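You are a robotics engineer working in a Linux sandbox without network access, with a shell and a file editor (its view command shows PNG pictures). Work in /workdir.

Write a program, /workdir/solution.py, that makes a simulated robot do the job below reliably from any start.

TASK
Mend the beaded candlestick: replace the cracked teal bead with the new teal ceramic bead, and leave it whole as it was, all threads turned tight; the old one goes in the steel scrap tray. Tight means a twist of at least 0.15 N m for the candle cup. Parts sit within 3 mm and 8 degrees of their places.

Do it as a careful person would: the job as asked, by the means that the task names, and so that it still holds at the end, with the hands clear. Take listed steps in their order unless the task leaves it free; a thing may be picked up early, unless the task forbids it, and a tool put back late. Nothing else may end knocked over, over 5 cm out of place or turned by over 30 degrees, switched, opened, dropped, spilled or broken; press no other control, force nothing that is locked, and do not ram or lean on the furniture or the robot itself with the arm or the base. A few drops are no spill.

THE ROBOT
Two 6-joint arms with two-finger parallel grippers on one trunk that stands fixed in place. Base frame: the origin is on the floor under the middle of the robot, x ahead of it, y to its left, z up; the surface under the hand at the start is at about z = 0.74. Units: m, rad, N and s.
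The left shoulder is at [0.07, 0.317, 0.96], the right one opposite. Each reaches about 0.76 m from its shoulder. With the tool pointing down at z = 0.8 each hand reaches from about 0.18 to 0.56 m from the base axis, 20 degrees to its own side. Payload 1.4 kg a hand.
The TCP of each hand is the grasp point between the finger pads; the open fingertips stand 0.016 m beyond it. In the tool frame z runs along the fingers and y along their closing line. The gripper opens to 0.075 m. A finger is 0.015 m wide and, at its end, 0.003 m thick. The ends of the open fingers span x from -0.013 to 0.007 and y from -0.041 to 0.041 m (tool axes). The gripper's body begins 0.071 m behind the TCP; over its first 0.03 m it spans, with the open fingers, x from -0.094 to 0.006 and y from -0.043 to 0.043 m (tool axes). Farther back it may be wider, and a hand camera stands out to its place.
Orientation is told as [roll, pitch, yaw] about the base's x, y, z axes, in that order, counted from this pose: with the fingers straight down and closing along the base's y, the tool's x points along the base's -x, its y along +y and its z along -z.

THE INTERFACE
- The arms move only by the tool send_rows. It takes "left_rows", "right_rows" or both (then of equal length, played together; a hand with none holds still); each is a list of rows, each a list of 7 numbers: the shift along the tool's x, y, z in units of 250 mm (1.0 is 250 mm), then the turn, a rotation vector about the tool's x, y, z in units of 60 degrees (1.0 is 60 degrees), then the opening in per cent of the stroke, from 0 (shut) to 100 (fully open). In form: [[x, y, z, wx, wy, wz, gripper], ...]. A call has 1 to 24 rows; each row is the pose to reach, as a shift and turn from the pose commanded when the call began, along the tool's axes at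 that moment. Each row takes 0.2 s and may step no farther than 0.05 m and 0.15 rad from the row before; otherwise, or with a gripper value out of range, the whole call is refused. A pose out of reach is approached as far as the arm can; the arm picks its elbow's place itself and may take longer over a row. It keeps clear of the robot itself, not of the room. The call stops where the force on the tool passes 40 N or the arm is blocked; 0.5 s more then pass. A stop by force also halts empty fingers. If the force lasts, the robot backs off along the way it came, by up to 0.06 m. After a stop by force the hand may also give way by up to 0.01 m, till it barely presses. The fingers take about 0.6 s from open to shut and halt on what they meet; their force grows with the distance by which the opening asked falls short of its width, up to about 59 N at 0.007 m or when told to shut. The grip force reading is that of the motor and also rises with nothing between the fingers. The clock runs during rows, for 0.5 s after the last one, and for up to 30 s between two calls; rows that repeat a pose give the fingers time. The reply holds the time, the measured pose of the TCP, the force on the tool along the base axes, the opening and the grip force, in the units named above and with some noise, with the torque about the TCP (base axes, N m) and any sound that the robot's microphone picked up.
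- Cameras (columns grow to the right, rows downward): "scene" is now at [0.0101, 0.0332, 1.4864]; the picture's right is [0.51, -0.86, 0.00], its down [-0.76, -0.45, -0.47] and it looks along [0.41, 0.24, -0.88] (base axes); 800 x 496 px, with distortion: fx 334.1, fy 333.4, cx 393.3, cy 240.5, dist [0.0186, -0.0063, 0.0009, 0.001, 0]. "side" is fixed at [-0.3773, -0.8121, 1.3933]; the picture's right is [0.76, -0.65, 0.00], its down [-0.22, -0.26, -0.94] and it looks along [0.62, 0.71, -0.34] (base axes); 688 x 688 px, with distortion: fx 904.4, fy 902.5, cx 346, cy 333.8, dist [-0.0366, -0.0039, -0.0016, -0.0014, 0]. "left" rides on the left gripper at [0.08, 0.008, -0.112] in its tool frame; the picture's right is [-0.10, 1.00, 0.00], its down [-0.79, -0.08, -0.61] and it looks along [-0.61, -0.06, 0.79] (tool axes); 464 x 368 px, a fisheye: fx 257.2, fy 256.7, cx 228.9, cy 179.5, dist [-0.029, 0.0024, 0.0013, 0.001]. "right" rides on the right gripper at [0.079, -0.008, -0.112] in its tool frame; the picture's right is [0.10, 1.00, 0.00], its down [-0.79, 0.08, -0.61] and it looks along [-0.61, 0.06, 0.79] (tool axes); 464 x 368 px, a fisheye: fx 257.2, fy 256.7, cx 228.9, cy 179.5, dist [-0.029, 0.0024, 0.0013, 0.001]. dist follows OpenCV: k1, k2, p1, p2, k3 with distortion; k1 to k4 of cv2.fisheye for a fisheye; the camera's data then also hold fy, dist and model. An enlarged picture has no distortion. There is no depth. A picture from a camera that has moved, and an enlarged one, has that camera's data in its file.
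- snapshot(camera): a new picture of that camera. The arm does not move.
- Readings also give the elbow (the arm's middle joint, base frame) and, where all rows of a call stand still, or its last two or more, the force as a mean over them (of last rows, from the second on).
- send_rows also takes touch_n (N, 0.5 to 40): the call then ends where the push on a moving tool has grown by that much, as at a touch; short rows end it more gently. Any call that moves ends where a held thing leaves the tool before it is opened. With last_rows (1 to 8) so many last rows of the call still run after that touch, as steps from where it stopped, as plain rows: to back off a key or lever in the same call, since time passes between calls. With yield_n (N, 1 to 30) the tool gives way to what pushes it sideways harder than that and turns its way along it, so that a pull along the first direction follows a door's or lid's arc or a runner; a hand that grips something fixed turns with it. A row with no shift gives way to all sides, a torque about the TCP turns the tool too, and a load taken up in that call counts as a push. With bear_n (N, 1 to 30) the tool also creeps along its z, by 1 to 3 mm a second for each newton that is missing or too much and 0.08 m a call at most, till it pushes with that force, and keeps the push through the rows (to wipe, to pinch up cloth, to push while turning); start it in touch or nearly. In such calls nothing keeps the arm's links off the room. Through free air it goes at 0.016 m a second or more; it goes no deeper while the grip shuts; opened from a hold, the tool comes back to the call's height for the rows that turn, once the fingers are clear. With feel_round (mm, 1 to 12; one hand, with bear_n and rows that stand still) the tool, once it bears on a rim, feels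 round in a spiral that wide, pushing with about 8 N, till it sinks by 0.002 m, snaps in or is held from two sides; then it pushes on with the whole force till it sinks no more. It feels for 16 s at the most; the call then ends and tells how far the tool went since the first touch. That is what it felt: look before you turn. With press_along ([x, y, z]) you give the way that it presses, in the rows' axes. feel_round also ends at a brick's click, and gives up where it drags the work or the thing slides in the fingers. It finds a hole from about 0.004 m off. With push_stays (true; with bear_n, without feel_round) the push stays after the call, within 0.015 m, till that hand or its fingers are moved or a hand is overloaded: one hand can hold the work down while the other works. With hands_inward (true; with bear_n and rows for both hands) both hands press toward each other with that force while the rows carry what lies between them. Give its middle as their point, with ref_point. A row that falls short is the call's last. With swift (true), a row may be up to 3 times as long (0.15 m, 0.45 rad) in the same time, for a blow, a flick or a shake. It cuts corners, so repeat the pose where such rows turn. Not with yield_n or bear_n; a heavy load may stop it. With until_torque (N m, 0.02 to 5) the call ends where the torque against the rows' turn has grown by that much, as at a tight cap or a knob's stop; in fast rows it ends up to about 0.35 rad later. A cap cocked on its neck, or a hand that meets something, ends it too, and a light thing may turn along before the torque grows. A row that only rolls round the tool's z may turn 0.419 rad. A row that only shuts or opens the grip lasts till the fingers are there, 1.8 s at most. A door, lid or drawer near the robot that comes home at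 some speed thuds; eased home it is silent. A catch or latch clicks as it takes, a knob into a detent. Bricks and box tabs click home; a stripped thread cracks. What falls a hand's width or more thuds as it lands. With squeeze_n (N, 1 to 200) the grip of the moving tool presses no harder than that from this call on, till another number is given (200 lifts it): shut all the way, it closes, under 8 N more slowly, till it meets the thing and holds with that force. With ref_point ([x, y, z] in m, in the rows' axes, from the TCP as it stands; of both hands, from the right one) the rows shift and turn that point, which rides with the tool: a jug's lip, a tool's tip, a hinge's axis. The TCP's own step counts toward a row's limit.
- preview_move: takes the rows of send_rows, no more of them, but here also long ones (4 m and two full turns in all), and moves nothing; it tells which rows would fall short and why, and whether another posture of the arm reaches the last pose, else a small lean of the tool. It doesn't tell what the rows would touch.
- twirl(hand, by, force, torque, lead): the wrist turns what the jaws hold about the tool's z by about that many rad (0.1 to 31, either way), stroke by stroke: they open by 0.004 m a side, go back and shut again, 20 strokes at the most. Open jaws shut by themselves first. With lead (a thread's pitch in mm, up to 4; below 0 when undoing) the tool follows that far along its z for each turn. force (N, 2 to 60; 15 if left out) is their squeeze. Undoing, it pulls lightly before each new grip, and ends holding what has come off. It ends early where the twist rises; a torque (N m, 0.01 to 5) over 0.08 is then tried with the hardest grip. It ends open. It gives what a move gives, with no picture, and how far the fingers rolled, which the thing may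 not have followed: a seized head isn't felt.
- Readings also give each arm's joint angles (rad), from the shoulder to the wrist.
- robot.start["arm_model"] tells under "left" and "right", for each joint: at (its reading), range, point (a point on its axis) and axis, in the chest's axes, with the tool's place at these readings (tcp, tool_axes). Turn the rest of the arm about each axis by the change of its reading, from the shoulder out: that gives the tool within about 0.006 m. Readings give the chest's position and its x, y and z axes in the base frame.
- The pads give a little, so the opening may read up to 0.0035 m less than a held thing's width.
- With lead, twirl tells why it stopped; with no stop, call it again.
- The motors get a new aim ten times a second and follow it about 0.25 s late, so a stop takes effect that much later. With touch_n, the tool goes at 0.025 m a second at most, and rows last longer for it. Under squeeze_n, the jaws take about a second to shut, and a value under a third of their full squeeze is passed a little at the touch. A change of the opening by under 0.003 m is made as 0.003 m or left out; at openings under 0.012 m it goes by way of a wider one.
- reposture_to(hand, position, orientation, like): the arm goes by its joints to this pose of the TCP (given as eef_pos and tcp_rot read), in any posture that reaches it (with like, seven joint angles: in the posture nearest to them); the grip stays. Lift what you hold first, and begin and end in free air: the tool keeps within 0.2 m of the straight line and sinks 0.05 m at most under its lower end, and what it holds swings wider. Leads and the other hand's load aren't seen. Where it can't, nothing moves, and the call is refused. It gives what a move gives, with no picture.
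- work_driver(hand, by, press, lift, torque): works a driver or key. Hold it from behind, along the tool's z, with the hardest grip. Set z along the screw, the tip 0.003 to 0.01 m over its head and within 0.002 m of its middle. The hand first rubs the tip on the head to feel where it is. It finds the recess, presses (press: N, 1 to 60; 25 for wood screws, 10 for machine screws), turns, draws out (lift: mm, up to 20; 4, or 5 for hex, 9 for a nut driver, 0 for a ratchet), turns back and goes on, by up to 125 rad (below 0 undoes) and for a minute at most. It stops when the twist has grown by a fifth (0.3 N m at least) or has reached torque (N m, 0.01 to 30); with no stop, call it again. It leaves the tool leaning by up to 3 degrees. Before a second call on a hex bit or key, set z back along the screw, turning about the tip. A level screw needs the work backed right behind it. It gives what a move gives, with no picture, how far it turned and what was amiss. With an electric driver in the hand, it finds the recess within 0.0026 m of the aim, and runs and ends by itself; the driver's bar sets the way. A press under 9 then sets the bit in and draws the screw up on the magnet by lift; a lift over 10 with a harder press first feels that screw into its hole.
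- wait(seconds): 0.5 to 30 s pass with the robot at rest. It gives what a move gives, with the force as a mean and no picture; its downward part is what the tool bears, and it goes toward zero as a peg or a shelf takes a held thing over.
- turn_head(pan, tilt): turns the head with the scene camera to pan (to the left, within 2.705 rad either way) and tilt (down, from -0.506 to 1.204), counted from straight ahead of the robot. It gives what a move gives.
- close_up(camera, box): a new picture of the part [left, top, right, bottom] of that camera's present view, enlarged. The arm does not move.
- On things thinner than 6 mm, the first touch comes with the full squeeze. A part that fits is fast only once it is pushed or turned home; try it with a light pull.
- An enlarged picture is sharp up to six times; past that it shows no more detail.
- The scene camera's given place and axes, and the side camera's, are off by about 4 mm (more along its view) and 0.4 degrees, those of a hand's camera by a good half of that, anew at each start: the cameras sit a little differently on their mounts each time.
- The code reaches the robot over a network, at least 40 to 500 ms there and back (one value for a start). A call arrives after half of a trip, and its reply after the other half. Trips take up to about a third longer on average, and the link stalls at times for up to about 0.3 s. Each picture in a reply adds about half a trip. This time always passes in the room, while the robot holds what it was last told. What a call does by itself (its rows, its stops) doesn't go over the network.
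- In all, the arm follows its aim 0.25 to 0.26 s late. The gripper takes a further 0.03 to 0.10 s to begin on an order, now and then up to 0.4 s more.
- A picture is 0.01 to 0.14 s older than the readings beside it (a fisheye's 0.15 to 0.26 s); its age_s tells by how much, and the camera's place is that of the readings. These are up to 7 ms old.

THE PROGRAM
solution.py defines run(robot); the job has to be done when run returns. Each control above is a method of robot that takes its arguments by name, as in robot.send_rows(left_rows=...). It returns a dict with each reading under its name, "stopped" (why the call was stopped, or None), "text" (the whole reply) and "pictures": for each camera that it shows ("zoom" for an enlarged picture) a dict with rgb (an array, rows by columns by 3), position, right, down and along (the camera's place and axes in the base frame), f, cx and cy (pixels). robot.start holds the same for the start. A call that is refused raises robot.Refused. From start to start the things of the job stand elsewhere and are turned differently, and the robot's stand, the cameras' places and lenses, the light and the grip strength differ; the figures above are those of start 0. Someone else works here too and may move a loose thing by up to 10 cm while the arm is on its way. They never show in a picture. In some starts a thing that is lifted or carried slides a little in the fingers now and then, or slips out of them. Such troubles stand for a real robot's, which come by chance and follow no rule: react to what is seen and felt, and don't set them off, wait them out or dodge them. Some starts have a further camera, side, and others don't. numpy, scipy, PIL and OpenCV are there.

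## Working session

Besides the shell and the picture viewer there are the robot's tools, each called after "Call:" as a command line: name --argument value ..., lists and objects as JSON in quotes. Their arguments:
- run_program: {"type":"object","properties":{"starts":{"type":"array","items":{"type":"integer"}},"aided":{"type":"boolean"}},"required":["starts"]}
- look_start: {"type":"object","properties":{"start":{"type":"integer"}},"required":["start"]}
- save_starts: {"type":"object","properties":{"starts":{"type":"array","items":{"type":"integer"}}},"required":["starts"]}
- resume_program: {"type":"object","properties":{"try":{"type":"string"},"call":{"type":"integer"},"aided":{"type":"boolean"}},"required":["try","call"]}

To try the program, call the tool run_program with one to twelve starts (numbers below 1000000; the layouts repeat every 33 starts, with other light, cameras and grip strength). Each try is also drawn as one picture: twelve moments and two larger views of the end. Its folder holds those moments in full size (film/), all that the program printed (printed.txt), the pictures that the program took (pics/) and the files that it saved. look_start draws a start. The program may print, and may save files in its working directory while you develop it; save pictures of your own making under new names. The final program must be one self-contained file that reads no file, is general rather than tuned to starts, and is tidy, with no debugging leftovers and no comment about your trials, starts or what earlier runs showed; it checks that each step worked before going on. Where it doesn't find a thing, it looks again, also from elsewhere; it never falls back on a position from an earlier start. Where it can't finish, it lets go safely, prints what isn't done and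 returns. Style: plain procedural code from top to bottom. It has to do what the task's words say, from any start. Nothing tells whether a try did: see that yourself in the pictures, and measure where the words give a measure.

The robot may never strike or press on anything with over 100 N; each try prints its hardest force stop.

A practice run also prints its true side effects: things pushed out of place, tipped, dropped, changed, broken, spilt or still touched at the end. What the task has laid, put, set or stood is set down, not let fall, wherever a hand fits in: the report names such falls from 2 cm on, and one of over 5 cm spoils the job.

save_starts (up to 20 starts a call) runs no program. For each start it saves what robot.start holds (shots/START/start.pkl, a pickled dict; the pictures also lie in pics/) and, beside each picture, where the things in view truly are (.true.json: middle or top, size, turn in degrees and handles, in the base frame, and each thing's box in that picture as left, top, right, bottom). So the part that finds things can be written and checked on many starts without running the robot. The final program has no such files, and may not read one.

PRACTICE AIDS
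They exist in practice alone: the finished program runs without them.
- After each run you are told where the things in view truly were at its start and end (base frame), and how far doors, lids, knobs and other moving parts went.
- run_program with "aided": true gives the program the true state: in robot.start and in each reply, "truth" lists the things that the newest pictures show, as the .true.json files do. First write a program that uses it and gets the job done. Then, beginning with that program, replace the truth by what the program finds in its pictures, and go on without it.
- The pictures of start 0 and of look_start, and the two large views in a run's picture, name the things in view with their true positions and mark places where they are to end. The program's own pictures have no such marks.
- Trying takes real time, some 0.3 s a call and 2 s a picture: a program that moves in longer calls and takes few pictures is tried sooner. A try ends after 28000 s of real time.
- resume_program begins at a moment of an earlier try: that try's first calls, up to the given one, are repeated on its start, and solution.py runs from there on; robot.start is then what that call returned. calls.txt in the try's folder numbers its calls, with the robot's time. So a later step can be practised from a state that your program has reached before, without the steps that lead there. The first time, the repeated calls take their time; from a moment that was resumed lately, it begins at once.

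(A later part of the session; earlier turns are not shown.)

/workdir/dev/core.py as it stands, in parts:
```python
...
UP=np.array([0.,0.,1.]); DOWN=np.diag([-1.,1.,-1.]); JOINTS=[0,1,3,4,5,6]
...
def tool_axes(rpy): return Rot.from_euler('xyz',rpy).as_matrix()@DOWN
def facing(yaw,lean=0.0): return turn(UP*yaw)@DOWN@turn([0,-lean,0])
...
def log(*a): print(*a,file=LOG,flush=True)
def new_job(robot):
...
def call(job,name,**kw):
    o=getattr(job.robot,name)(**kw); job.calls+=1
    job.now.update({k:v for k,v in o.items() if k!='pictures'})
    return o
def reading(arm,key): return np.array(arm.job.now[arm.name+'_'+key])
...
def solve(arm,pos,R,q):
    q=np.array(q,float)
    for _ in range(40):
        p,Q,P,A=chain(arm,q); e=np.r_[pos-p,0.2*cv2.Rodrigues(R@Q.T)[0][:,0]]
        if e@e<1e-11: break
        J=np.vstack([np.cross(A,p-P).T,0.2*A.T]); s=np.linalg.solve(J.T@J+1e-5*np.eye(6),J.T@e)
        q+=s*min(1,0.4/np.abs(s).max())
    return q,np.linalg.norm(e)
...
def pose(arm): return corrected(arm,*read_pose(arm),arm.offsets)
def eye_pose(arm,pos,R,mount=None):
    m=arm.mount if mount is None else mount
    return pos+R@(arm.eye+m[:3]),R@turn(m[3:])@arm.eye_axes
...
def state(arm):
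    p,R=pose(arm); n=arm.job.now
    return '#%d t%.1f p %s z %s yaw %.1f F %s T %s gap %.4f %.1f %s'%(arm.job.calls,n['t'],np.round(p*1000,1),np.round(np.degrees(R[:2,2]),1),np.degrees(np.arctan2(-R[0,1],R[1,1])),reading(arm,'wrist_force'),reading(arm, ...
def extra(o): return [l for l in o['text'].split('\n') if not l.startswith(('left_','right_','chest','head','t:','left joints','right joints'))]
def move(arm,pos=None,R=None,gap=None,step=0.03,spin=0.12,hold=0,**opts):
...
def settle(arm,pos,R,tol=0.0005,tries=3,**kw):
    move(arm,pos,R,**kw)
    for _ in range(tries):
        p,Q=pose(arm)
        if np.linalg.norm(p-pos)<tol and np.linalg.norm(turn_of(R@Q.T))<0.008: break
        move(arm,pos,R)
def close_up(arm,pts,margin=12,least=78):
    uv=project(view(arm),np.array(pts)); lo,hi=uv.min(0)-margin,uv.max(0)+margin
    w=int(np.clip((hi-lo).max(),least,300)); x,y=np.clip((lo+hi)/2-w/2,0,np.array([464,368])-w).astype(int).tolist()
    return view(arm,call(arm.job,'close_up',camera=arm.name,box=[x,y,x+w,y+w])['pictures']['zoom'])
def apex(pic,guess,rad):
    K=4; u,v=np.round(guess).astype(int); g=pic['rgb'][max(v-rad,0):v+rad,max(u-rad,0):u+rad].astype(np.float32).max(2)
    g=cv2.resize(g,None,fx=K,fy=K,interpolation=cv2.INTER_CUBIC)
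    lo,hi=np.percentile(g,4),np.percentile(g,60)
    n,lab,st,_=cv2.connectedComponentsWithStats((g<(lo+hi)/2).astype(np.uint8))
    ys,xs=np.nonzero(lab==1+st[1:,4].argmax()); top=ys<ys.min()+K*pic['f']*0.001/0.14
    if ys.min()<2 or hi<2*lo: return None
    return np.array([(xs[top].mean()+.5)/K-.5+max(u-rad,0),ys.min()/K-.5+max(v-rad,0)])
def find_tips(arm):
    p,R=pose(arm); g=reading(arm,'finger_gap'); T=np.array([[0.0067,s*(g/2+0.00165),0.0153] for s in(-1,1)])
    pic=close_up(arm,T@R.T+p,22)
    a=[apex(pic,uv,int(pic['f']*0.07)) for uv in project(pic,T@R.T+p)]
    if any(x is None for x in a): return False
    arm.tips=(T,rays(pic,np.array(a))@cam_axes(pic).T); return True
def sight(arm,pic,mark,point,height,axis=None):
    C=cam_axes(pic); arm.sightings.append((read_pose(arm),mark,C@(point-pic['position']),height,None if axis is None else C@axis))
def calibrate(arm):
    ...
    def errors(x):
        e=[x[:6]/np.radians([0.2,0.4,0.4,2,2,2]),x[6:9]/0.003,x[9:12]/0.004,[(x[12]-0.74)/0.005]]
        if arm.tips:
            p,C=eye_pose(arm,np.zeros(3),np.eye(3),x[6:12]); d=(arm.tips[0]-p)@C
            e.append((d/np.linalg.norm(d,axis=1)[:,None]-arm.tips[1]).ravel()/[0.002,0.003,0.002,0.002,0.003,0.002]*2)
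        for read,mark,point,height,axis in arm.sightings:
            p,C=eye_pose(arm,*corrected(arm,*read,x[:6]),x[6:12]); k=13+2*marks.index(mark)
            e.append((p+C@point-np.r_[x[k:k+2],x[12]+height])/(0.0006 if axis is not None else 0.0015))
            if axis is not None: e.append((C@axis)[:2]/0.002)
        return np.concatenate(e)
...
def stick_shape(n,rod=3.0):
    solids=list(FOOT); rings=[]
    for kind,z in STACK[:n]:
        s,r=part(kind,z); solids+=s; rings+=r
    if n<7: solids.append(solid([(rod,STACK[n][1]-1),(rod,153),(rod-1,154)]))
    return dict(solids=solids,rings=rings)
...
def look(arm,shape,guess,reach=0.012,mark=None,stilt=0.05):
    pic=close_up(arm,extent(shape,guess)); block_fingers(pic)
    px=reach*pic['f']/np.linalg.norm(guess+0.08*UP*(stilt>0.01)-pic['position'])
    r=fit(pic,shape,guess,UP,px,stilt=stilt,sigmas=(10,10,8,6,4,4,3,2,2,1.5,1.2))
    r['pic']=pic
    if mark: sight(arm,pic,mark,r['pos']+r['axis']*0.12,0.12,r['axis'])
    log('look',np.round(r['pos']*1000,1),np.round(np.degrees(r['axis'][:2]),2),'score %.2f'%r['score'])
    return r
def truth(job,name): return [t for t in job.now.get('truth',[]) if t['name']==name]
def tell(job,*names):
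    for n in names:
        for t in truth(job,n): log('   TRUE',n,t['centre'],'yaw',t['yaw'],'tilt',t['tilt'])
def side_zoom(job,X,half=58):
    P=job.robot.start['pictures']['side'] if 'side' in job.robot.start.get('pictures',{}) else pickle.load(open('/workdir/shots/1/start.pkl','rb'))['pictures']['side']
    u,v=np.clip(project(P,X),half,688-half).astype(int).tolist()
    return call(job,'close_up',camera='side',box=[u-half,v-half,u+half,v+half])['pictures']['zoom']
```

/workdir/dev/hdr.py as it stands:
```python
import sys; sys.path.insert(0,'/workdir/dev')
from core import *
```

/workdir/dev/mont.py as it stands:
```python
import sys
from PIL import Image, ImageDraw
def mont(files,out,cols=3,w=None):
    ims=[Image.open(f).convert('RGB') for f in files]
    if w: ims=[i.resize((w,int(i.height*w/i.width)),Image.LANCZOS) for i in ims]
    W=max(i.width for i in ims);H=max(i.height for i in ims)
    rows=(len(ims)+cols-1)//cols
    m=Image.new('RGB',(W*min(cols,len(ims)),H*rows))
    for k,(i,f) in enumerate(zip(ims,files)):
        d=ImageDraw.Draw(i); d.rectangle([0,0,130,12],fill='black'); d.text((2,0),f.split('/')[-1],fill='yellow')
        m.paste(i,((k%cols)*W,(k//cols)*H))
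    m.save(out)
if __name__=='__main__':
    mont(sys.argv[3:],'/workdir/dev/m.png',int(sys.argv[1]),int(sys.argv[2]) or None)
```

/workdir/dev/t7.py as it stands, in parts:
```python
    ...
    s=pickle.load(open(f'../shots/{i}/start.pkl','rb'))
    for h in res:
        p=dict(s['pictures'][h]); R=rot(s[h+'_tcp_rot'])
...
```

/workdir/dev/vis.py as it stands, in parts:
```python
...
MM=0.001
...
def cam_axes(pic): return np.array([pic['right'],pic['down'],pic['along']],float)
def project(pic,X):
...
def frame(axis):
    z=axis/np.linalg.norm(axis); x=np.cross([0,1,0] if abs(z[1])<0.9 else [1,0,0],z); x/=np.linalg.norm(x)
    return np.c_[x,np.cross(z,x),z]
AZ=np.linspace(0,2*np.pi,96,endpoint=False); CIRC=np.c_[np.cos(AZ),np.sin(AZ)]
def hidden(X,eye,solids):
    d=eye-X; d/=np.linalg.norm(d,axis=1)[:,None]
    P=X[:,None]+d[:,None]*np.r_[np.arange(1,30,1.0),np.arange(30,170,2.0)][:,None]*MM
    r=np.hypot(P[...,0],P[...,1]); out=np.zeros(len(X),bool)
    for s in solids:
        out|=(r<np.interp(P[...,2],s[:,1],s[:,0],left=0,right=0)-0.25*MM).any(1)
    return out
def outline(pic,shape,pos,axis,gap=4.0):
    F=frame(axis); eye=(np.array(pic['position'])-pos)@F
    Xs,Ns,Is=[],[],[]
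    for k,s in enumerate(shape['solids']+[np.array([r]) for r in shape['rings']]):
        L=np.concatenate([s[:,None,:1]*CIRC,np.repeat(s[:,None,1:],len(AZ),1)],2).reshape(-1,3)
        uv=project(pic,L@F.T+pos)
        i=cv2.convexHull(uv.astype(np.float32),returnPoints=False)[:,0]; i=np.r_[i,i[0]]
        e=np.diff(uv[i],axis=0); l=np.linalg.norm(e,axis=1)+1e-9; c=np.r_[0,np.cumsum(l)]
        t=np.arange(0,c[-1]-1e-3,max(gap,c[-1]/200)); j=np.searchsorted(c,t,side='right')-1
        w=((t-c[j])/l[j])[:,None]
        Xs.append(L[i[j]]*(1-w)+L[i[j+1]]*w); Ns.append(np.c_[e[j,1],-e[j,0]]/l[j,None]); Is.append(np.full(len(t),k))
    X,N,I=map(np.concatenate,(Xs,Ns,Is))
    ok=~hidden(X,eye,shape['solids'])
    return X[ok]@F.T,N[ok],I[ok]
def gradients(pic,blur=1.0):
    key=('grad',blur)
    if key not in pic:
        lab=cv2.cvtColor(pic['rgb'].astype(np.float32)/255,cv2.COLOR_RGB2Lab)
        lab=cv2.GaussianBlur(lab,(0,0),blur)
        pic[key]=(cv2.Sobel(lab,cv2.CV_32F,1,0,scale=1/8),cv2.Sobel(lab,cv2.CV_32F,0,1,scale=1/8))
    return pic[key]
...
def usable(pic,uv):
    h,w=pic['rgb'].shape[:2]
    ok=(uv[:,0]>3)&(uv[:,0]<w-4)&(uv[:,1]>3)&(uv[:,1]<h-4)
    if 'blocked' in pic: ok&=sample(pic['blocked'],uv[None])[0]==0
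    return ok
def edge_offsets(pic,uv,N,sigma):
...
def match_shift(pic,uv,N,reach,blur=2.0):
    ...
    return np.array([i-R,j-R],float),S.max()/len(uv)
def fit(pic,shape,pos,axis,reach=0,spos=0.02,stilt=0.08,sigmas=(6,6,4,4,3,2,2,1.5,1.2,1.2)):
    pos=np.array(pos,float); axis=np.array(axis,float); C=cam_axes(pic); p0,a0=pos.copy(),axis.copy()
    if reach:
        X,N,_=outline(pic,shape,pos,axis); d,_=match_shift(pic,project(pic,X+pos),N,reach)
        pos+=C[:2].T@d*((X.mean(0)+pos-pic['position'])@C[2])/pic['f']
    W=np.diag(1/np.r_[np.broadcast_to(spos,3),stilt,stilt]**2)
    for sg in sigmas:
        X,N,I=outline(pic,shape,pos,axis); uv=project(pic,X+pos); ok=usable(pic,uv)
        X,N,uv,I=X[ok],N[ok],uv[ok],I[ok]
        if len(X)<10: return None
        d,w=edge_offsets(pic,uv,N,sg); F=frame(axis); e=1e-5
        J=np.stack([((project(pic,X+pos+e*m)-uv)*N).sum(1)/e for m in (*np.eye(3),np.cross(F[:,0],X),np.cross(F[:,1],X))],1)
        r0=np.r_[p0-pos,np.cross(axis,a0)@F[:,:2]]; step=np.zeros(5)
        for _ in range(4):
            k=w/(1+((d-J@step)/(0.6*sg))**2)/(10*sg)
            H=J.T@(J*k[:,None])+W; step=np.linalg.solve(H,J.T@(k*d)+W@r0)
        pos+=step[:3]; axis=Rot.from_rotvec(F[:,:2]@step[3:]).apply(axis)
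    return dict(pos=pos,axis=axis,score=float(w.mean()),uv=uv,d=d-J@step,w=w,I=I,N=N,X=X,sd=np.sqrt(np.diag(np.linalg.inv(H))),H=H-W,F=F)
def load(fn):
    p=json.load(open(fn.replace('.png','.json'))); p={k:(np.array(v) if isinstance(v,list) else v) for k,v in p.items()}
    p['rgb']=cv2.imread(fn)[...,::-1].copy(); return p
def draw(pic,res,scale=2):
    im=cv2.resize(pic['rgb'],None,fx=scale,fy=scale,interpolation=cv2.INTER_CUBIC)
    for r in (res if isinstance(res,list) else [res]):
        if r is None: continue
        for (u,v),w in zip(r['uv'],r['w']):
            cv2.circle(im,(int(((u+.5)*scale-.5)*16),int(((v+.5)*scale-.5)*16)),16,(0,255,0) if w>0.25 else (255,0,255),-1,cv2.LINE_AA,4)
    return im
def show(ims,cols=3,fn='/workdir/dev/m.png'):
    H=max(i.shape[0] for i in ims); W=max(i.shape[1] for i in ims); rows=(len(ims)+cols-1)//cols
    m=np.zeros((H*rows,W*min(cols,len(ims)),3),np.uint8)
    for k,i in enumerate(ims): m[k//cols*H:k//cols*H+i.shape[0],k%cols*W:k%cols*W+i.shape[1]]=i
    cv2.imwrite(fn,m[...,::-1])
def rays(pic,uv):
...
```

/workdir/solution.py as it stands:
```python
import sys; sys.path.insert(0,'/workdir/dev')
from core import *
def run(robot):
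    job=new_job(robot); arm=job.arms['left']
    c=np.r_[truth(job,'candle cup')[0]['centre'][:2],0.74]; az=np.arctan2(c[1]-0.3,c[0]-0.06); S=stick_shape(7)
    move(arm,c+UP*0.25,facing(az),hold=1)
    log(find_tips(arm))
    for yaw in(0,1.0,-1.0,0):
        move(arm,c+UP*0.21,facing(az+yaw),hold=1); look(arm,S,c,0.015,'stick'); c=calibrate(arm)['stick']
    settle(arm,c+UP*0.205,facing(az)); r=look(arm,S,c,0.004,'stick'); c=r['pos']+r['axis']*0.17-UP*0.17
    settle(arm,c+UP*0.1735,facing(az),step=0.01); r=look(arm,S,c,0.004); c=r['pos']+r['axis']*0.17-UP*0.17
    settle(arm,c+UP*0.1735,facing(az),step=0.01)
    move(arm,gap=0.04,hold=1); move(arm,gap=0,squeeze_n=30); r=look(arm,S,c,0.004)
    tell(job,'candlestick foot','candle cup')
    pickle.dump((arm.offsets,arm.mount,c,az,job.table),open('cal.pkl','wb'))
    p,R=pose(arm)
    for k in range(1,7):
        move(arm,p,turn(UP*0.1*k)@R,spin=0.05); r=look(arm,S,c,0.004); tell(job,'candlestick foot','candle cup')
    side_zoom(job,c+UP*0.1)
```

Call:
run_program --starts '[1]' --aided true

```text
start 1: the program ran to its end; ended at 36 s after 40 calls; force stops 0; side effects: w stick cup is still touched; picture: runs/007_start1/film.png
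truly, at the start (base frame, m): candlestick foot middle [0.382, 0.231, 0.817], turned -13.0 degrees; blue ceramic bead middle [0.382, 0.231, 0.774], turned -13.0 degrees; brass spacer middle [0.382, 0.231, 0.793], turned -13.0 degrees; teal ceramic bead middle [0.53, 0.34, 0.755], turned -110.0 degrees; brass spacer middle [0.382, 0.231, 0.836], turned -13.0 degrees; red melon bead middle [0.382, 0.231, 0.853], turned -13.0 degrees; white ceramic bead middle [0.382, 0.231, 0.874], turned -13.0 degrees; candle cup middle [0.382, 0.231, 0.902], turned -13.0 degrees; cracked teal bead middle [0.382, 0.231, 0.814], turned -13.0 degrees; w scrap tray top [0.49, 0.0, 0.744], turned -90.0 degrees; steel scrap tray middle [0.49, 0.0, 0.75], turned -90.0 degrees
truly, at the end (base frame, m): candlestick foot middle [0.382, 0.231, 0.817], turned -13.0 degrees; blue ceramic bead middle [0.382, 0.231, 0.774], turned -13.0 degrees; brass spacer middle [0.382, 0.231, 0.793], turned -13.0 degrees; teal ceramic bead middle [0.53, 0.34, 0.755], turned -110.0 degrees; brass spacer middle [0.382, 0.231, 0.836], turned -13.0 degrees; red melon bead middle [0.382, 0.231, 0.853], turned -13.0 degrees; white ceramic bead middle [0.382, 0.231, 0.874], turned -13.0 degrees; candle cup middle [0.382, 0.231, 0.902], turned 21.0 degrees; cracked teal bead middle [0.382, 0.231, 0.814], turned -13.0 degrees; w scrap tray top [0.49, 0.0, 0.744], turned -90.0 degrees; steel scrap tray middle [0.49, 0.0, 0.75], turned -90.0 degrees; leaflet middle [0.759, 0.291, 0.873], turned -73.0 degrees
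```

```bash
cd /workdir; cat $(ls -d runs/*|tail -1)/log.txt
```

```text
  move l #1 t1.6 p [382.  230.8 990.3] z [ 0.2 -0. ] yaw -11.9 F [-2.5  0.6 -0.7] T [ 0.   -0.02  0.01] gap 0.0751 0.0  
True
  move l #3 t2.8 p [381.2 231.5 949.7] z [-0.1  0. ] yaw -12.2 F [ 0.6 -1.3  0.1] T [0.04 0.02 0.01] gap 0.0751 0.1  
look [379.9 225.6 742.5] [-0.21 -0.16] score 0.70
calib [-0.   -0.13 -0.09  0.41  0.12 -0.  ] [-5.7  5.9  7.5] [ 0.32 -0.02 -0.82] [0.7364 0.385  0.2307] rms 1.33
  move l #5 t5.9 p [385.1 230.3 946.1] z [-0.3  0.1] yaw 44.8 F [ 2.2 -0.7 -0.2] T [-0.01 -0.02 -0.01] gap 0.0751 0.0  
look [384.4 234.8 735.8] [-0.42 -0.08] score 0.64
calib [ 0.   -0.37 -0.06  0.7  -0.17  1.04] [-5.5  5.1  7.2] [ 0.03  0.02 -0.91] [0.7378 0.3825 0.2312] rms 1.52
  move l #7 t10.5 p [382.4 231.5 947.6] z [-0.1 -0.1] yaw -69.0 F [ 3.2 -1.5  0.3] T [ 0.04 -0.01  0.01] gap 0.0751 0.1  
look [382.1 226.3 738.2] [-0.01 -0.18] score 0.71
calib [-0.   -0.95  0.13  1.11 -0.26  2.11] [-5.   5.1  6.8] [ 0.   -0.   -0.93] [0.741  0.3794 0.2292] rms 1.79
  move l #9 t13.4 p [380.  227.8 951.7] z [ 0.5 -0. ] yaw -12.3 F [-2.   0.9 -0.6] T [-0.04 -0.01 -0.03] gap 0.0751 0.0  
look [379.9 229.7 741.1] [ 0.09 -0.  ] score 0.69
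calib [-0.   -0.94  0.12  1.1  -0.26  2.28] [-5.   5.1  6.7] [-0.   -0.01 -0.94] [0.741  0.3797 0.2292] rms 1.68
  move l #11 t14.6 p [379.8 229.8 946.4] z [ 0.1 -0.1] yaw -12.0 F [0.  0.1 1.6] T [0.01 0.03 0.  ] gap 0.0751 0.0  
  move l #12 t15.3 p [379.9 229.6 945.7] z [-0.5  0.1] yaw -12.0 F [-2.2  1.4 -0.4] T [-0.01  0.02  0.02] gap 0.0751 0.0  
  move l #13 t16.1 p [379.7 229.2 945.3] z [-0.1  0.1] yaw -12.1 F [0.8 0.7 0.2] T [0.   0.01 0.  ] gap 0.0751 0.0  
  move l #14 t16.8 p [379.3 229.4 946. ] z [ 0.3 -0.2] yaw -12.1 F [ 2.9 -1.3  0.3] T [ 0.03  0.07 -0.01] gap 0.0751 0.0  
look [380.6 228.4 741.3] [0.03 0.11] score 0.69
  move l #16 t18.5 p [380.3 229.  916.5] z [ 0.3 -0.2] yaw -12.0 F [ 0.1 -1.2  1.4] T [-0.01  0.01 -0.02] gap 0.0751 0.0  
  move l #17 t19.3 p [381.2 228.1 914.5] z [-0.1  0.1] yaw -12.0 F [ 0.7 -0.4  1.1] T [0.01 0.   0.  ] gap 0.0751 0.1  
  move l #18 t20.0 p [381.3 228.4 914.4] z [-0.1 -0. ] yaw -12.3 F [ 2.4 -0.9  1.2] T [0.05 0.04 0.05] gap 0.0751 0.1  
  move l #19 t20.8 p [379.7 228.9 913.6] z [0.1 0.1] yaw -12.3 F [ 3.9 -1.3  0.3] T [0.   0.02 0.01] gap 0.0751 0.0  
look [381.3 228.6 741.1] [-0.29 -0.08] score 0.69
  move l #21 t21.9 p [381.1 228.5 915.8] z [ 0.1 -0. ] yaw -11.9 F [-2.4  0.9 -1. ] T [0.   0.02 0.  ] gap 0.0751 0.1  
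  move l #22 t22.6 p [380.6 228.2 915.1] z [0. 0.] yaw -11.9 F [0.9 0.6 0.3] T [ 0.    0.01 -0.02] gap 0.0751 0.1  
  move l #23 t23.4 p [379.4 228.7 913.6] z [-0.  0.] yaw -12.2 F [ 3.8 -0.1  0. ] T [0.02 0.01 0.02] gap 0.0751 0.1  
  move l #24 t24.2 p [380.6 228.3 914.8] z [0. 0.] yaw -12.1 F [-2.   1.   0.5] T [-0.01  0.   -0.02] gap 0.0751 0.1  
  move l #25 t25.3 p [380.7 227.6 915.1] z [-0.3 -0.1] yaw -12.0 F [0.7 0.3 0.4] T [-0.06 -0.06  0.  ] gap 0.0438 34.8  
  move l #26 t26.6 p [380.7 228.  915.1] z [-0.3 -0.1] yaw -11.9 F [ 2.6 -0.4  0.8] T [ 0.02 -0.01  0.02] gap 0.0441 30.1  
look [380.8 229.2 741.2] [-0.   -0.07] score 0.67
   TRUE candlestick foot [0.382, 0.231, 0.817] yaw -13.0 tilt 0
   TRUE candle cup [0.382, 0.231, 0.902] yaw -13.0 tilt 0
  move l #28 t28.1 p [381.  228.4 915. ] z [-0.  -0.1] yaw -7.2 F [ 3.2 -0.9  2.6] T [-0.05  0.02 -0.05] gap 0.0441 30.1  
look [380.9 229.5 741.1] [ 0.06 -0.05] score 0.68
   TRUE candlestick foot [0.382, 0.231, 0.817] yaw -13.0 tilt 0
   TRUE candle cup [0.382, 0.231, 0.902] yaw -9.0 tilt 0
  move l #30 t29.6 p [380.7 227.6 915.1] z [-0.4 -0. ] yaw -0.4 F [-2.9  1.3 -0.1] T [-0.22  0.   -0.12] gap 0.0441 30.9  
look [380.2 228.8 741.1] [ 0.14 -0.03] score 0.67
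   TRUE candlestick foot [0.382, 0.231, 0.817] yaw -13.0 tilt 0
   TRUE candle cup [0.382, 0.231, 0.902] yaw -2.0 tilt 0
  move l #32 t30.9 p [381.  228.8 915.2] z [-0.5 -0.1] yaw 5.2 F [ 1.8 -0.6  0.4] T [-0.1  -0.07 -0.05] gap 0.0441 30.1  
look [380.5 229.8 741.2] [0.1  0.04] score 0.66
   TRUE candlestick foot [0.382, 0.231, 0.817] yaw -13.0 tilt 0
   TRUE candle cup [0.382, 0.231, 0.902] yaw 4.0 tilt 0
  move l #34 t32.4 p [380.8 227.7 915. ] z [-0.1 -0.1] yaw 11.2 F [ 2.2 -0.3  1.2] T [-0.09  0.   -0.03] gap 0.0441 30.2  
look [380.3 228.5 741.1] [0.12 0.11] score 0.67
   TRUE candlestick foot [0.382, 0.231, 0.817] yaw -13.0 tilt 0
   TRUE candle cup [0.382, 0.231, 0.902] yaw 10.0 tilt 0
  move l #36 t33.7 p [381.2 228.6 914.9] z [-0.1 -0. ] yaw 16.6 F [2.  0.3 0.3] T [-0.12 -0.04 -0.06] gap 0.0441 30.6  
look [380.6 229.3 741. ] [0.08 0.12] score 0.66
   TRUE candlestick foot [0.382, 0.231, 0.817] yaw -13.0 tilt 0
   TRUE candle cup [0.382, 0.231, 0.902] yaw 15.0 tilt 0
  move l #38 t35.3 p [381.2 229.2 915.1] z [ 0.2 -0. ] yaw 22.8 F [ 4.6 -0.5  2.4] T [ 0.1   0.11 -0.08] gap 0.0441 30.9  
look [381.6 229.9 741.2] [-0.26  0.12] score 0.67
   TRUE candlestick foot [0.382, 0.231, 0.817] yaw -13.0 tilt 0
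   TRUE candle cup [0.382, 0.231, 0.902] yaw 21.0 tilt 0
```

```bash
cd /workdir; ls runs/007_start1/pics/*zoom.png | tr '\n' ' '; F=($(ls runs/007_start1/pics/*zoom.png)); python3 dev/mont.py 3 520 ${F[0]} ${F[7]} ${F[-1]}; cd dev; sed -i 's/^for h in res:$/print(res["left"][1])\nfor h in res:/' t7.py; python3 t7.py | head -1
```

```text
runs/007_start1/pics/002_zoom.png runs/007_start1/pics/004_zoom.png runs/007_start1/pics/007_zoom.png runs/007_start1/pics/009_zoom.png runs/007_start1/pics/012_zoom.png runs/007_start1/pics/017_zoom.png runs/007_start1/pics/023_zoom.png runs/007_start1/pics/031_zoom.png runs/007_start1/pics/033_zoom.png runs/007_start1/pics/036_zoom.png runs/007_start1/pics/038_zoom.png runs/007_start1/pics/040_zoom.png runs/007_start1/pics/042_zoom.png runs/007_start1/pics/045_zoom.png runs/007_start1/pics/046_zoom.png [ 9.93 -4.09 12.17 -0.   78.   -0.  ]
```

View /workdir/dev/m.png

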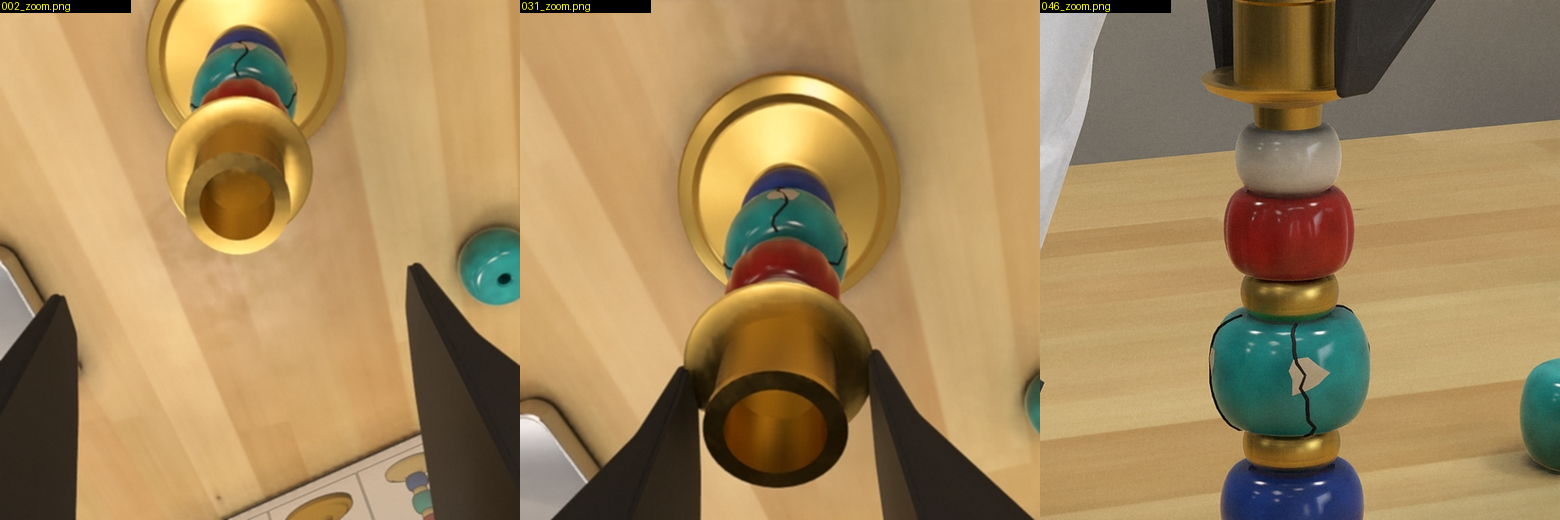

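```bash
cd /workdir/dev; cat > t8.py <<'E'
from core import *
p=load('../runs/007_start1/pics/002_zoom.png')
for g in ([55,270],[368,240]):
    a=apex(p,g,int(p['f']*0.07)); print(a,p['f'])
ims=[cv2.resize(p['rgb'][230:300,15:90],None,fx=6,fy=6,interpolation=cv2.INTER_NEAREST),cv2.resize(p['rgb'][205:275,335:410],None,fx=6,fy=6,interpolation=cv2.INTER_NEAREST)]
show(ims)
print(p['rgb'][262:285:2,50],p['rgb'][250:270:2,25])
print(p['cx'],p['cy'])
E
python3 t8.py; grep -n "close_up" ../runs/007_start1/calls.txt | head -2
```

```text
None 584.9
[370.8563 234.    ] 584.9
[[108  85  54]
 [ 40  31  17]
 [ 40  33  24]
 [ 39  32  24]
 [ 38  32  24]
 [ 39  32  25]
 [ 40  33  24]
 [ 48  40  30]
 [ 51  42  31]
 [ 52  43  30]
 [ 52  42  30]
 [ 52  42  30]] [[121  96  61]
 [132 103  64]
 [138 108  66]
 [139 109  67]
 [142 112  69]
 [145 115  72]
 [145 115  73]
 [147 117  75]
 [144 115  77]
 [137 113  81]]
227.1 331.9
2:2 1.6 s close_up
4:4 2.9 s close_up
```

View /workdir/dev/m.png

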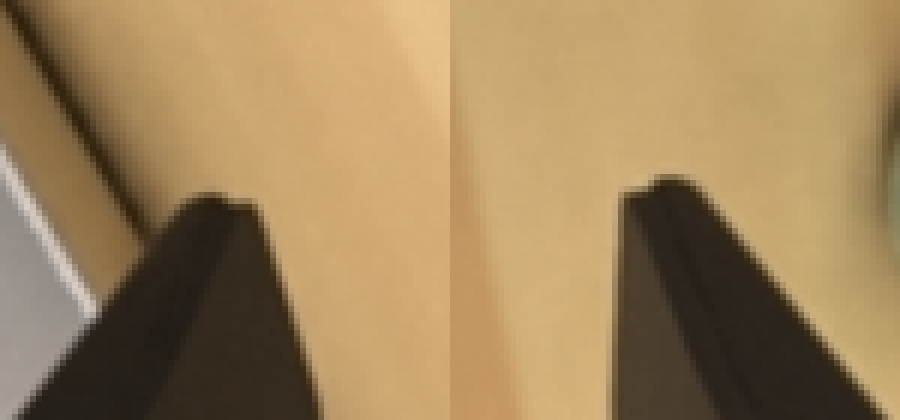

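```bash
cd /workdir/dev; cat > t9.py <<'E'
from core import *
np.set_printoptions(precision=2)
for fn,gap in(('003',0.0749),('006',0.0369)):
    p=load(f'../runs/006_start22/pics/{fn}_zoom.png'); R=tool_axes([0.004,0.001,0.002]); p['position']=np.array([0.0795,0.008,-0.112])
    for k in('right','down','along'): p[k]=R.T@p[k]
    a=[apex(p,project(p,[0.003,y,0.016]),40) for y in(-gap/2-.0015,gap/2+.0015)]
    r=rays(p,np.array(a)); t=np.linalg.lstsq(np.c_[-r[0],r[1]],[0,gap+0.0033,0],rcond=None)[0]
    X=p['position']+r*t[:,None]; p['position']=p['position']-(X.mean(0)-[0.0067,0,0.0153]); print(p['position']*1000)
    g=p['rgb'].max(2).astype(np.float32)
    for s,ap in zip((-1,1),a):
        inn=[];out=[]
        for dv in (3,6,12,20,28,36,50,65,80,100,130):
            v=int(ap[1]+dv); row=g[v]; dark=np.nonzero(row<125)[0]; dark=dark[(dark<232) if s<0 else (dark>232)]
            j=dark.max(); k=dark.min(); e=[]
            e.append(k-(125-row[k])/(row[k-1]-row[k]) if k>0 else np.nan); e.append(j+(125-row[j])/(row[j+1]-row[j]) if j<463 else np.nan)
            ui,uo=(e[1],e[0]) if s<0 else e
            d=rays(p,[ui,v]); inn.append(((p['position']+d*(s*gap/2-p['position'][1])/d[1])*1000)[[0,2]])
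            d=rays(p,[uo,v]); o=(p['position']+d*(0.0067-p['position'][0])/d[0])*1000; out.append([abs(o[1])-gap*500,o[2]])
        print(gap,s,'inner x,z',np.round(inn,1).tolist()); print('      outer dy,z',np.round(out,2).tolist())
E
python3 t9.py
```

```text
[  78.23    5.84 -111.43]
0.0749 -1 inner x,z [[5.8, 14.8], [4.8, 14.8], [2.8, 14.8], [0.0, 14.9], [-2.8, 14.9], [-5.0, 13.9], [-7.8, 10.7], [-10.9, 7.5], [-13.9, 4.1], [-17.7, -0.4], [-22.7, -7.6]]
      outer dy,z [[2.99, 13.87], [3.31, 12.3], [3.83, 9.23], [4.52, 5.29], [5.18, 1.51], [5.81, -2.1], [6.87, -8.08], [8.47, -13.97], [10.79, -19.36], [13.54, -26.03], [nan, nan]]
0.0749 1 inner x,z [[5.6, 16.2], [4.5, 16.6], [2.5, 16.6], [-0.1, 16.5], [-2.7, 16.5], [-5.1, 16.0], [-8.2, 13.2], [-11.0, 9.7], [-14.1, 6.5], [-17.9, 2.1], [-22.5, -5.6]]
      outer dy,z [[2.89, 13.66], [3.15, 11.93], [3.77, 8.56], [4.52, 4.27], [5.24, 0.19], [5.93, -3.69], [7.04, -10.05], [9.32, -16.49], [11.8, -22.44], [nan, nan], [nan, nan]]
[  78.3     5.82 -111.38]
0.0369 -1 inner x,z [[6.4, 14.2], [5.3, 14.3], [3.3, 14.3], [0.6, 14.3], [-2.1, 14.4], [-4.4, 13.5], [-7.2, 10.4], [-10.2, 7.1], [-13.2, 3.8], [-17.0, -0.6], [-21.2, -8.5]]
      outer dy,z [[2.99, 14.15], [3.29, 12.57], [3.83, 9.47], [4.55, 5.49], [5.25, 1.69], [5.89, -1.95], [6.96, -7.97], [8.5, -13.9], [10.75, -19.32], [13.55, -26.0], [17.32, -35.01]]
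0.0369 1 inner x,z [[5.2, 16.8], [4.3, 16.8], [2.3, 16.7], [-0.6, 17.1], [-3.2, 16.9], [-5.5, 16.2], [-8.6, 13.5], [-11.3, 9.6], [-14.5, 6.7], [-18.1, 1.9], [-20.9, -7.7]]
      outer dy,z [[2.96, 13.65], [3.27, 11.93], [3.86, 8.61], [4.6, 4.36], [5.31, 0.32], [5.99, -3.52], [7.11, -9.84], [9.25, -16.22], [11.74, -22.14], [14.76, -29.32], [18.69, -38.79]]
```

```bash
cd /workdir/dev; python3 - <<'E'
s=open('vis.py').read()
a=s.index('def outline'); b=s.index('def gradients')
s=s[:a]+'''def along_edges(L,uv,gap):
    e=np.diff(uv,axis=0); l=np.linalg.norm(e,axis=1)+1e-9; c=np.r_[0,np.cumsum(l)]
    t=np.arange(min(gap,c[-1])/2,c[-1]-1e-3,max(gap,c[-1]/200)); j=np.searchsorted(c,t,side='right')-1
    w=((t-c[j])/l[j])[:,None]
    return L[j]*(1-w)+L[j+1]*w,np.c_[e[j,1],-e[j,0]]/l[j,None]
def outline(pic,shape,pos,F,gap=4.0):
    eye=(np.array(pic['position'])-pos)@F; found=[]
    for s in shape.get('solids',[])+[np.array([r]) for r in shape.get('rings',[])]:
        L=np.concatenate([s[:,None,:1]*CIRC,np.repeat(s[:,None,1:],len(AZ),1)],2).reshape(-1,3)
        uv=project(pic,L@F.T+pos)
        i=cv2.convexHull(uv.astype(np.float32),returnPoints=False)[:,0]; i=np.r_[i,i[0]]
        found.append(along_edges(L[i],uv[i],gap))
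    for L in shape.get('lines',[]): found.append(along_edges(L,project(pic,L@F.T+pos),gap/2))
    X,N=map(np.concatenate,zip(*found)); I=np.concatenate([np.full(len(f[0]),k) for k,f in enumerate(found)])
    ok=~hidden(X,eye,shape.get('solids',[]))
    return X[ok]@F.T,N[ok],I[ok]
'''+s[b:]
a=s.index('def fit('); b=s.index('def load')
s=s[:a]+'''def fit(pic,shape,pos,R=np.eye(3),reach=0,spos=0.02,stilt=0.08,sspin=1e-4,sigmas=(6,6,4,4,3,2,2,1.5,1.2,1.2)):
    pos=np.array(pos,float); C=cam_axes(pic); R=np.array(R,float)
    if R.ndim==1: R=frame(R)
    p0,R0=pos.copy(),R
    if reach:
        X,N,_=outline(pic,shape,pos,R); d,_=match_shift(pic,project(pic,X+pos),N,reach)
        pos+=C[:2].T@d*((X.mean(0)+pos-pic['position'])@C[2])/pic['f']
    W=np.diag(1/np.r_[np.broadcast_to(spos,3),stilt,stilt,sspin]**2)
    for sg in sigmas:
        X,N,I=outline(pic,shape,pos,R); uv=project(pic,X+pos); ok=usable(pic,uv)
        X,N,uv,I=X[ok],N[ok],uv[ok],I[ok]
        if len(X)<10: return dict(pos=pos,R=R,axis=R[:,2],score=0.0,seen=0.0,uv=uv,w=np.zeros(len(uv)))
        d,w=edge_offsets(pic,uv,N,sg); e=1e-5
        J=np.stack([((project(pic,X+pos+e*m)-uv)*N).sum(1)/e for m in (*np.eye(3),*[np.cross(a,X) for a in R.T])],1)
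        r0=np.r_[p0-pos,Rot.from_matrix(R.T@R0).as_rotvec()]; step=np.zeros(6)
        for _ in range(4):
            k=w/(1+((d-J@step)/(0.6*sg))**2)/(10*sg)
            H=J.T@(J*k[:,None])+W; step=np.linalg.solve(H,J.T@(k*d)+W@r0)
        pos+=step[:3]; R=R@Rot.from_rotvec(step[3:]).as_matrix()
    return dict(pos=pos,R=R,axis=R[:,2],score=float(w.mean()),seen=float(ok.mean()),uv=uv,d=d-J@step,w=w,I=I,N=N,X=X,sd=np.sqrt(np.diag(np.linalg.inv(H))))
'''+s[b:]
open('vis.py','w').write(s)
s=open('core.py').read()
a=s.index('def find_tips'); b=s.index('def sight')
s=s[:a]+'''def finger_shape(gap):
    lines=[]
    for s in(-1,1):
        y=gap/2/MM
        for L in([(x,y,z) for x,z in((5.7,15.6),(-3,15.7),(-5.1,15),(-8,12),(-11,8.6),(-17.8,0.9))],[(6.7,y+2.95,13.8),(6.7,y+7,-9)],[(6.7,y+1.3,15.3),(6.7,y+2.3,15.2)]):
            lines.append(np.array(L)*[MM,s*MM,MM])
    return dict(lines=lines)
def find_tips(arm):
    p,R=pose(arm); shape=finger_shape(reading(arm,'finger_gap'))
    pic=close_up(arm,np.concatenate(shape['lines'])@R.T+p,16)
    r=fit(pic,shape,p,R,0.07*pic['f'],stilt=0.003,sspin=0.003); log('tips',np.round(R.T@(r['pos']-p)*1000,2),'%.2f'%r['score'])
    if r['score']<0.5: return False
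    arm.tips=cam_axes(pic)@(r['pos']-pic['position']); return True
'''+s[b:]
a=s.index('        if arm.tips:'); b=s.index('        for read,mark')
s=s[:a]+'''        if arm.tips is not None:
            p,C=eye_pose(arm,np.zeros(3),np.eye(3),x[6:12]); e.append((p+C@arm.tips)/0.0003)
'''+s[b:]
open('core.py','w').write(s)
E
cat > t10.py <<'E'
from core import *
ims=[]
for fn,gap,rp in(('006_start22/pics/003',0.0749,[0.004,0.001,0.002]),('006_start22/pics/006',0.0369,[0.004,0.001,0.002]),('007_start1/pics/002',0.0751,[0.0,-0.003,-0.2077]),('007_start1/pics/031',0.0441,[0.0,-0.003,-0.2077])):
    p=load(f'../runs/{fn}_zoom.png'); p['position']=np.array([0.0795,0.008,-0.112])
    p['along']=np.array([-0.609,-0.0595,0.791]); p['right']=np.array([-0.0975,0.9952,0]); p['down']=np.cross(p['along'],p['right'])
    r=fit(p,finger_shape(gap),np.zeros(3),np.eye(3),0.07*p['f'],stilt=0.003,sspin=0.003); print(r['pos']*1000,r['score'],r['sd']*1000); ims.append(draw(p,r,1.5)[100:650])
show(ims[::2])
E
python3 t10.py
```

```text
[ 1.3883  2.0866 -0.8225] 0.8976357005907911 [0.1842 0.1094 0.4511 2.7707 2.9782 2.7996]
[ 1.6042  2.1073 -1.1653] 0.8930806658794103 [0.3297 0.0971 0.8247 2.861  2.9864 2.9292]
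[ 2.616  -3.6735 -2.7522] 0.8827683132706234 [0.1534 0.0967 0.3725 2.6996 2.9728 2.7533]
[ 2.7198 -3.6592 -3.2243] 0.7518470392797303 [0.305  0.111  0.9265 2.8913 2.9864 2.9711]
```

View /workdir/dev/m.png

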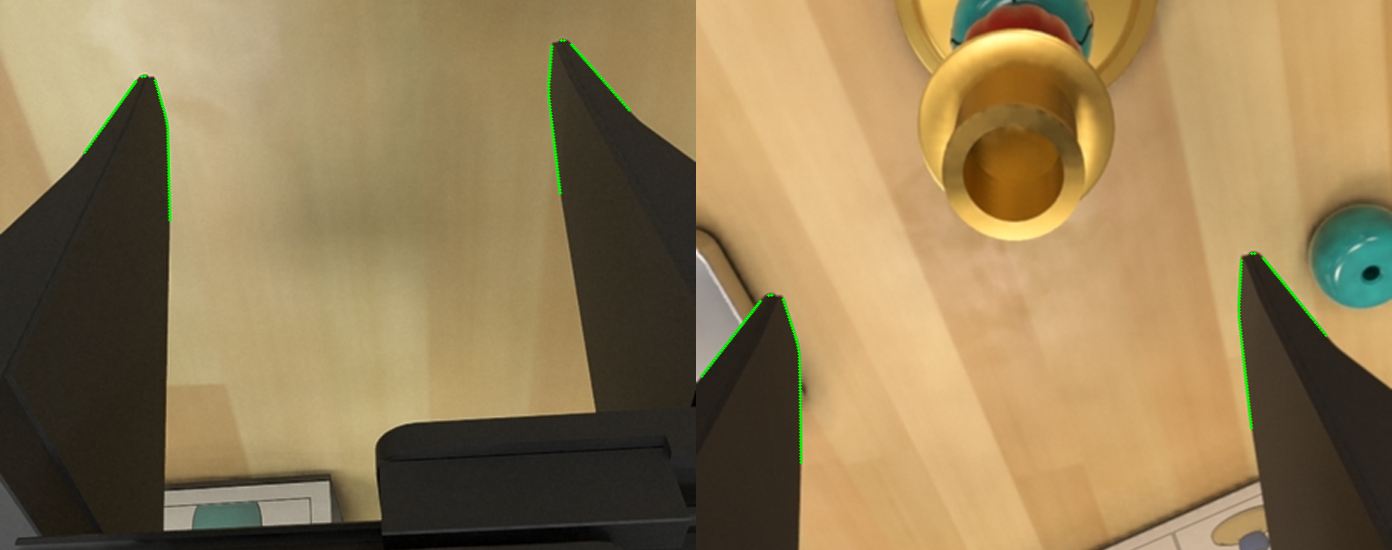

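```bash
cd /workdir/dev; cat > e5.py <<'E'
def run(robot):
    job=new_job(robot); arm=job.arms['left']
    c=np.r_[truth(job,'candle cup')[0]['centre'][:2],0.74]; az=np.arctan2(c[1]-0.3,c[0]-0.06); S=stick_shape(7)
    move(arm,c+UP*0.25,facing(az),hold=1)
    log(find_tips(arm))
    for yaw in(0,1.0,-1.0,0):
        move(arm,c+UP*0.21,facing(az+yaw),hold=1); look(arm,S,c,0.015,'stick'); c=calibrate(arm)['stick']
    move(arm,c+UP*0.175,facing(az),step=0.01); r=look(arm,S,c,0.004); c=r['pos']+r['axis']*0.17-UP*0.17
    settle(arm,c+UP*0.174,facing(az),step=0.01,tol=0.0007,tries=1)
    move(arm,gap=0.038,hold=1); r=look(arm,S,c,0.004)
    tell(job,'candlestick foot','candle cup')
    pickle.dump((arm.offsets,arm.mount,c,az,job.table),open('/workdir/dev/cal.pkl','wb'))
    for k in range(6):
        o=call(job,'twirl',hand='left',by=-4,force=30,lead=-1.0); log('twirl',state(arm),extra(o))
        r=look(arm,S,c,0.004); tell(job,'candlestick foot','candle cup'); side_zoom(job,c+UP*0.1)
        if reading(arm,'finger_force')>5: break
E
cat hdr.py e5.py > ../solution.py
```

```text
(no output)
```

Call:
run_program --starts '[1]' --aided true

```text
start 1: the program ran to its end; ended at 318 s after 34 calls; force stops 0; side effects: none; picture: runs/008_start1/film.png
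truly, at the start (base frame, m): candlestick foot middle [0.382, 0.231, 0.817], turned -13.0 degrees; blue ceramic bead middle [0.382, 0.231, 0.774], turned -13.0 degrees; brass spacer middle [0.382, 0.231, 0.793], turned -13.0 degrees; teal ceramic bead middle [0.53, 0.34, 0.755], turned -110.0 degrees; brass spacer middle [0.382, 0.231, 0.836], turned -13.0 degrees; red melon bead middle [0.382, 0.231, 0.853], turned -13.0 degrees; white ceramic bead middle [0.382, 0.231, 0.874], turned -13.0 degrees; candle cup middle [0.382, 0.231, 0.902], turned -13.0 degrees; cracked teal bead middle [0.382, 0.231, 0.814], turned -13.0 degrees; w scrap tray top [0.49, 0.0, 0.744], turned -90.0 degrees; steel scrap tray middle [0.49, 0.0, 0.75], turned -90.0 degrees
truly, at the end (base frame, m): candlestick foot middle [0.382, 0.229, 0.817], turned -11.0 degrees; blue ceramic bead middle [0.382, 0.229, 0.774], turned -11.0 degrees; brass spacer middle [0.382, 0.229, 0.793], turned -11.0 degrees; teal ceramic bead middle [0.53, 0.34, 0.755], turned -110.0 degrees; brass spacer middle [0.382, 0.229, 0.836], turned -12.0 degrees; red melon bead middle [0.382, 0.229, 0.853], turned -12.0 degrees; white ceramic bead middle [0.382, 0.229, 0.874], turned -11.0 degrees; candle cup middle [0.382, 0.229, 0.905], turned -165.0 degrees; cracked teal bead middle [0.382, 0.229, 0.814], turned -11.0 degrees; w scrap tray top [0.49, 0.0, 0.744], turned -90.0 degrees; steel scrap tray middle [0.49, 0.0, 0.75], turned -90.0 degrees; leaflet middle [0.759, 0.291, 0.873], turned -73.0 degrees
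```

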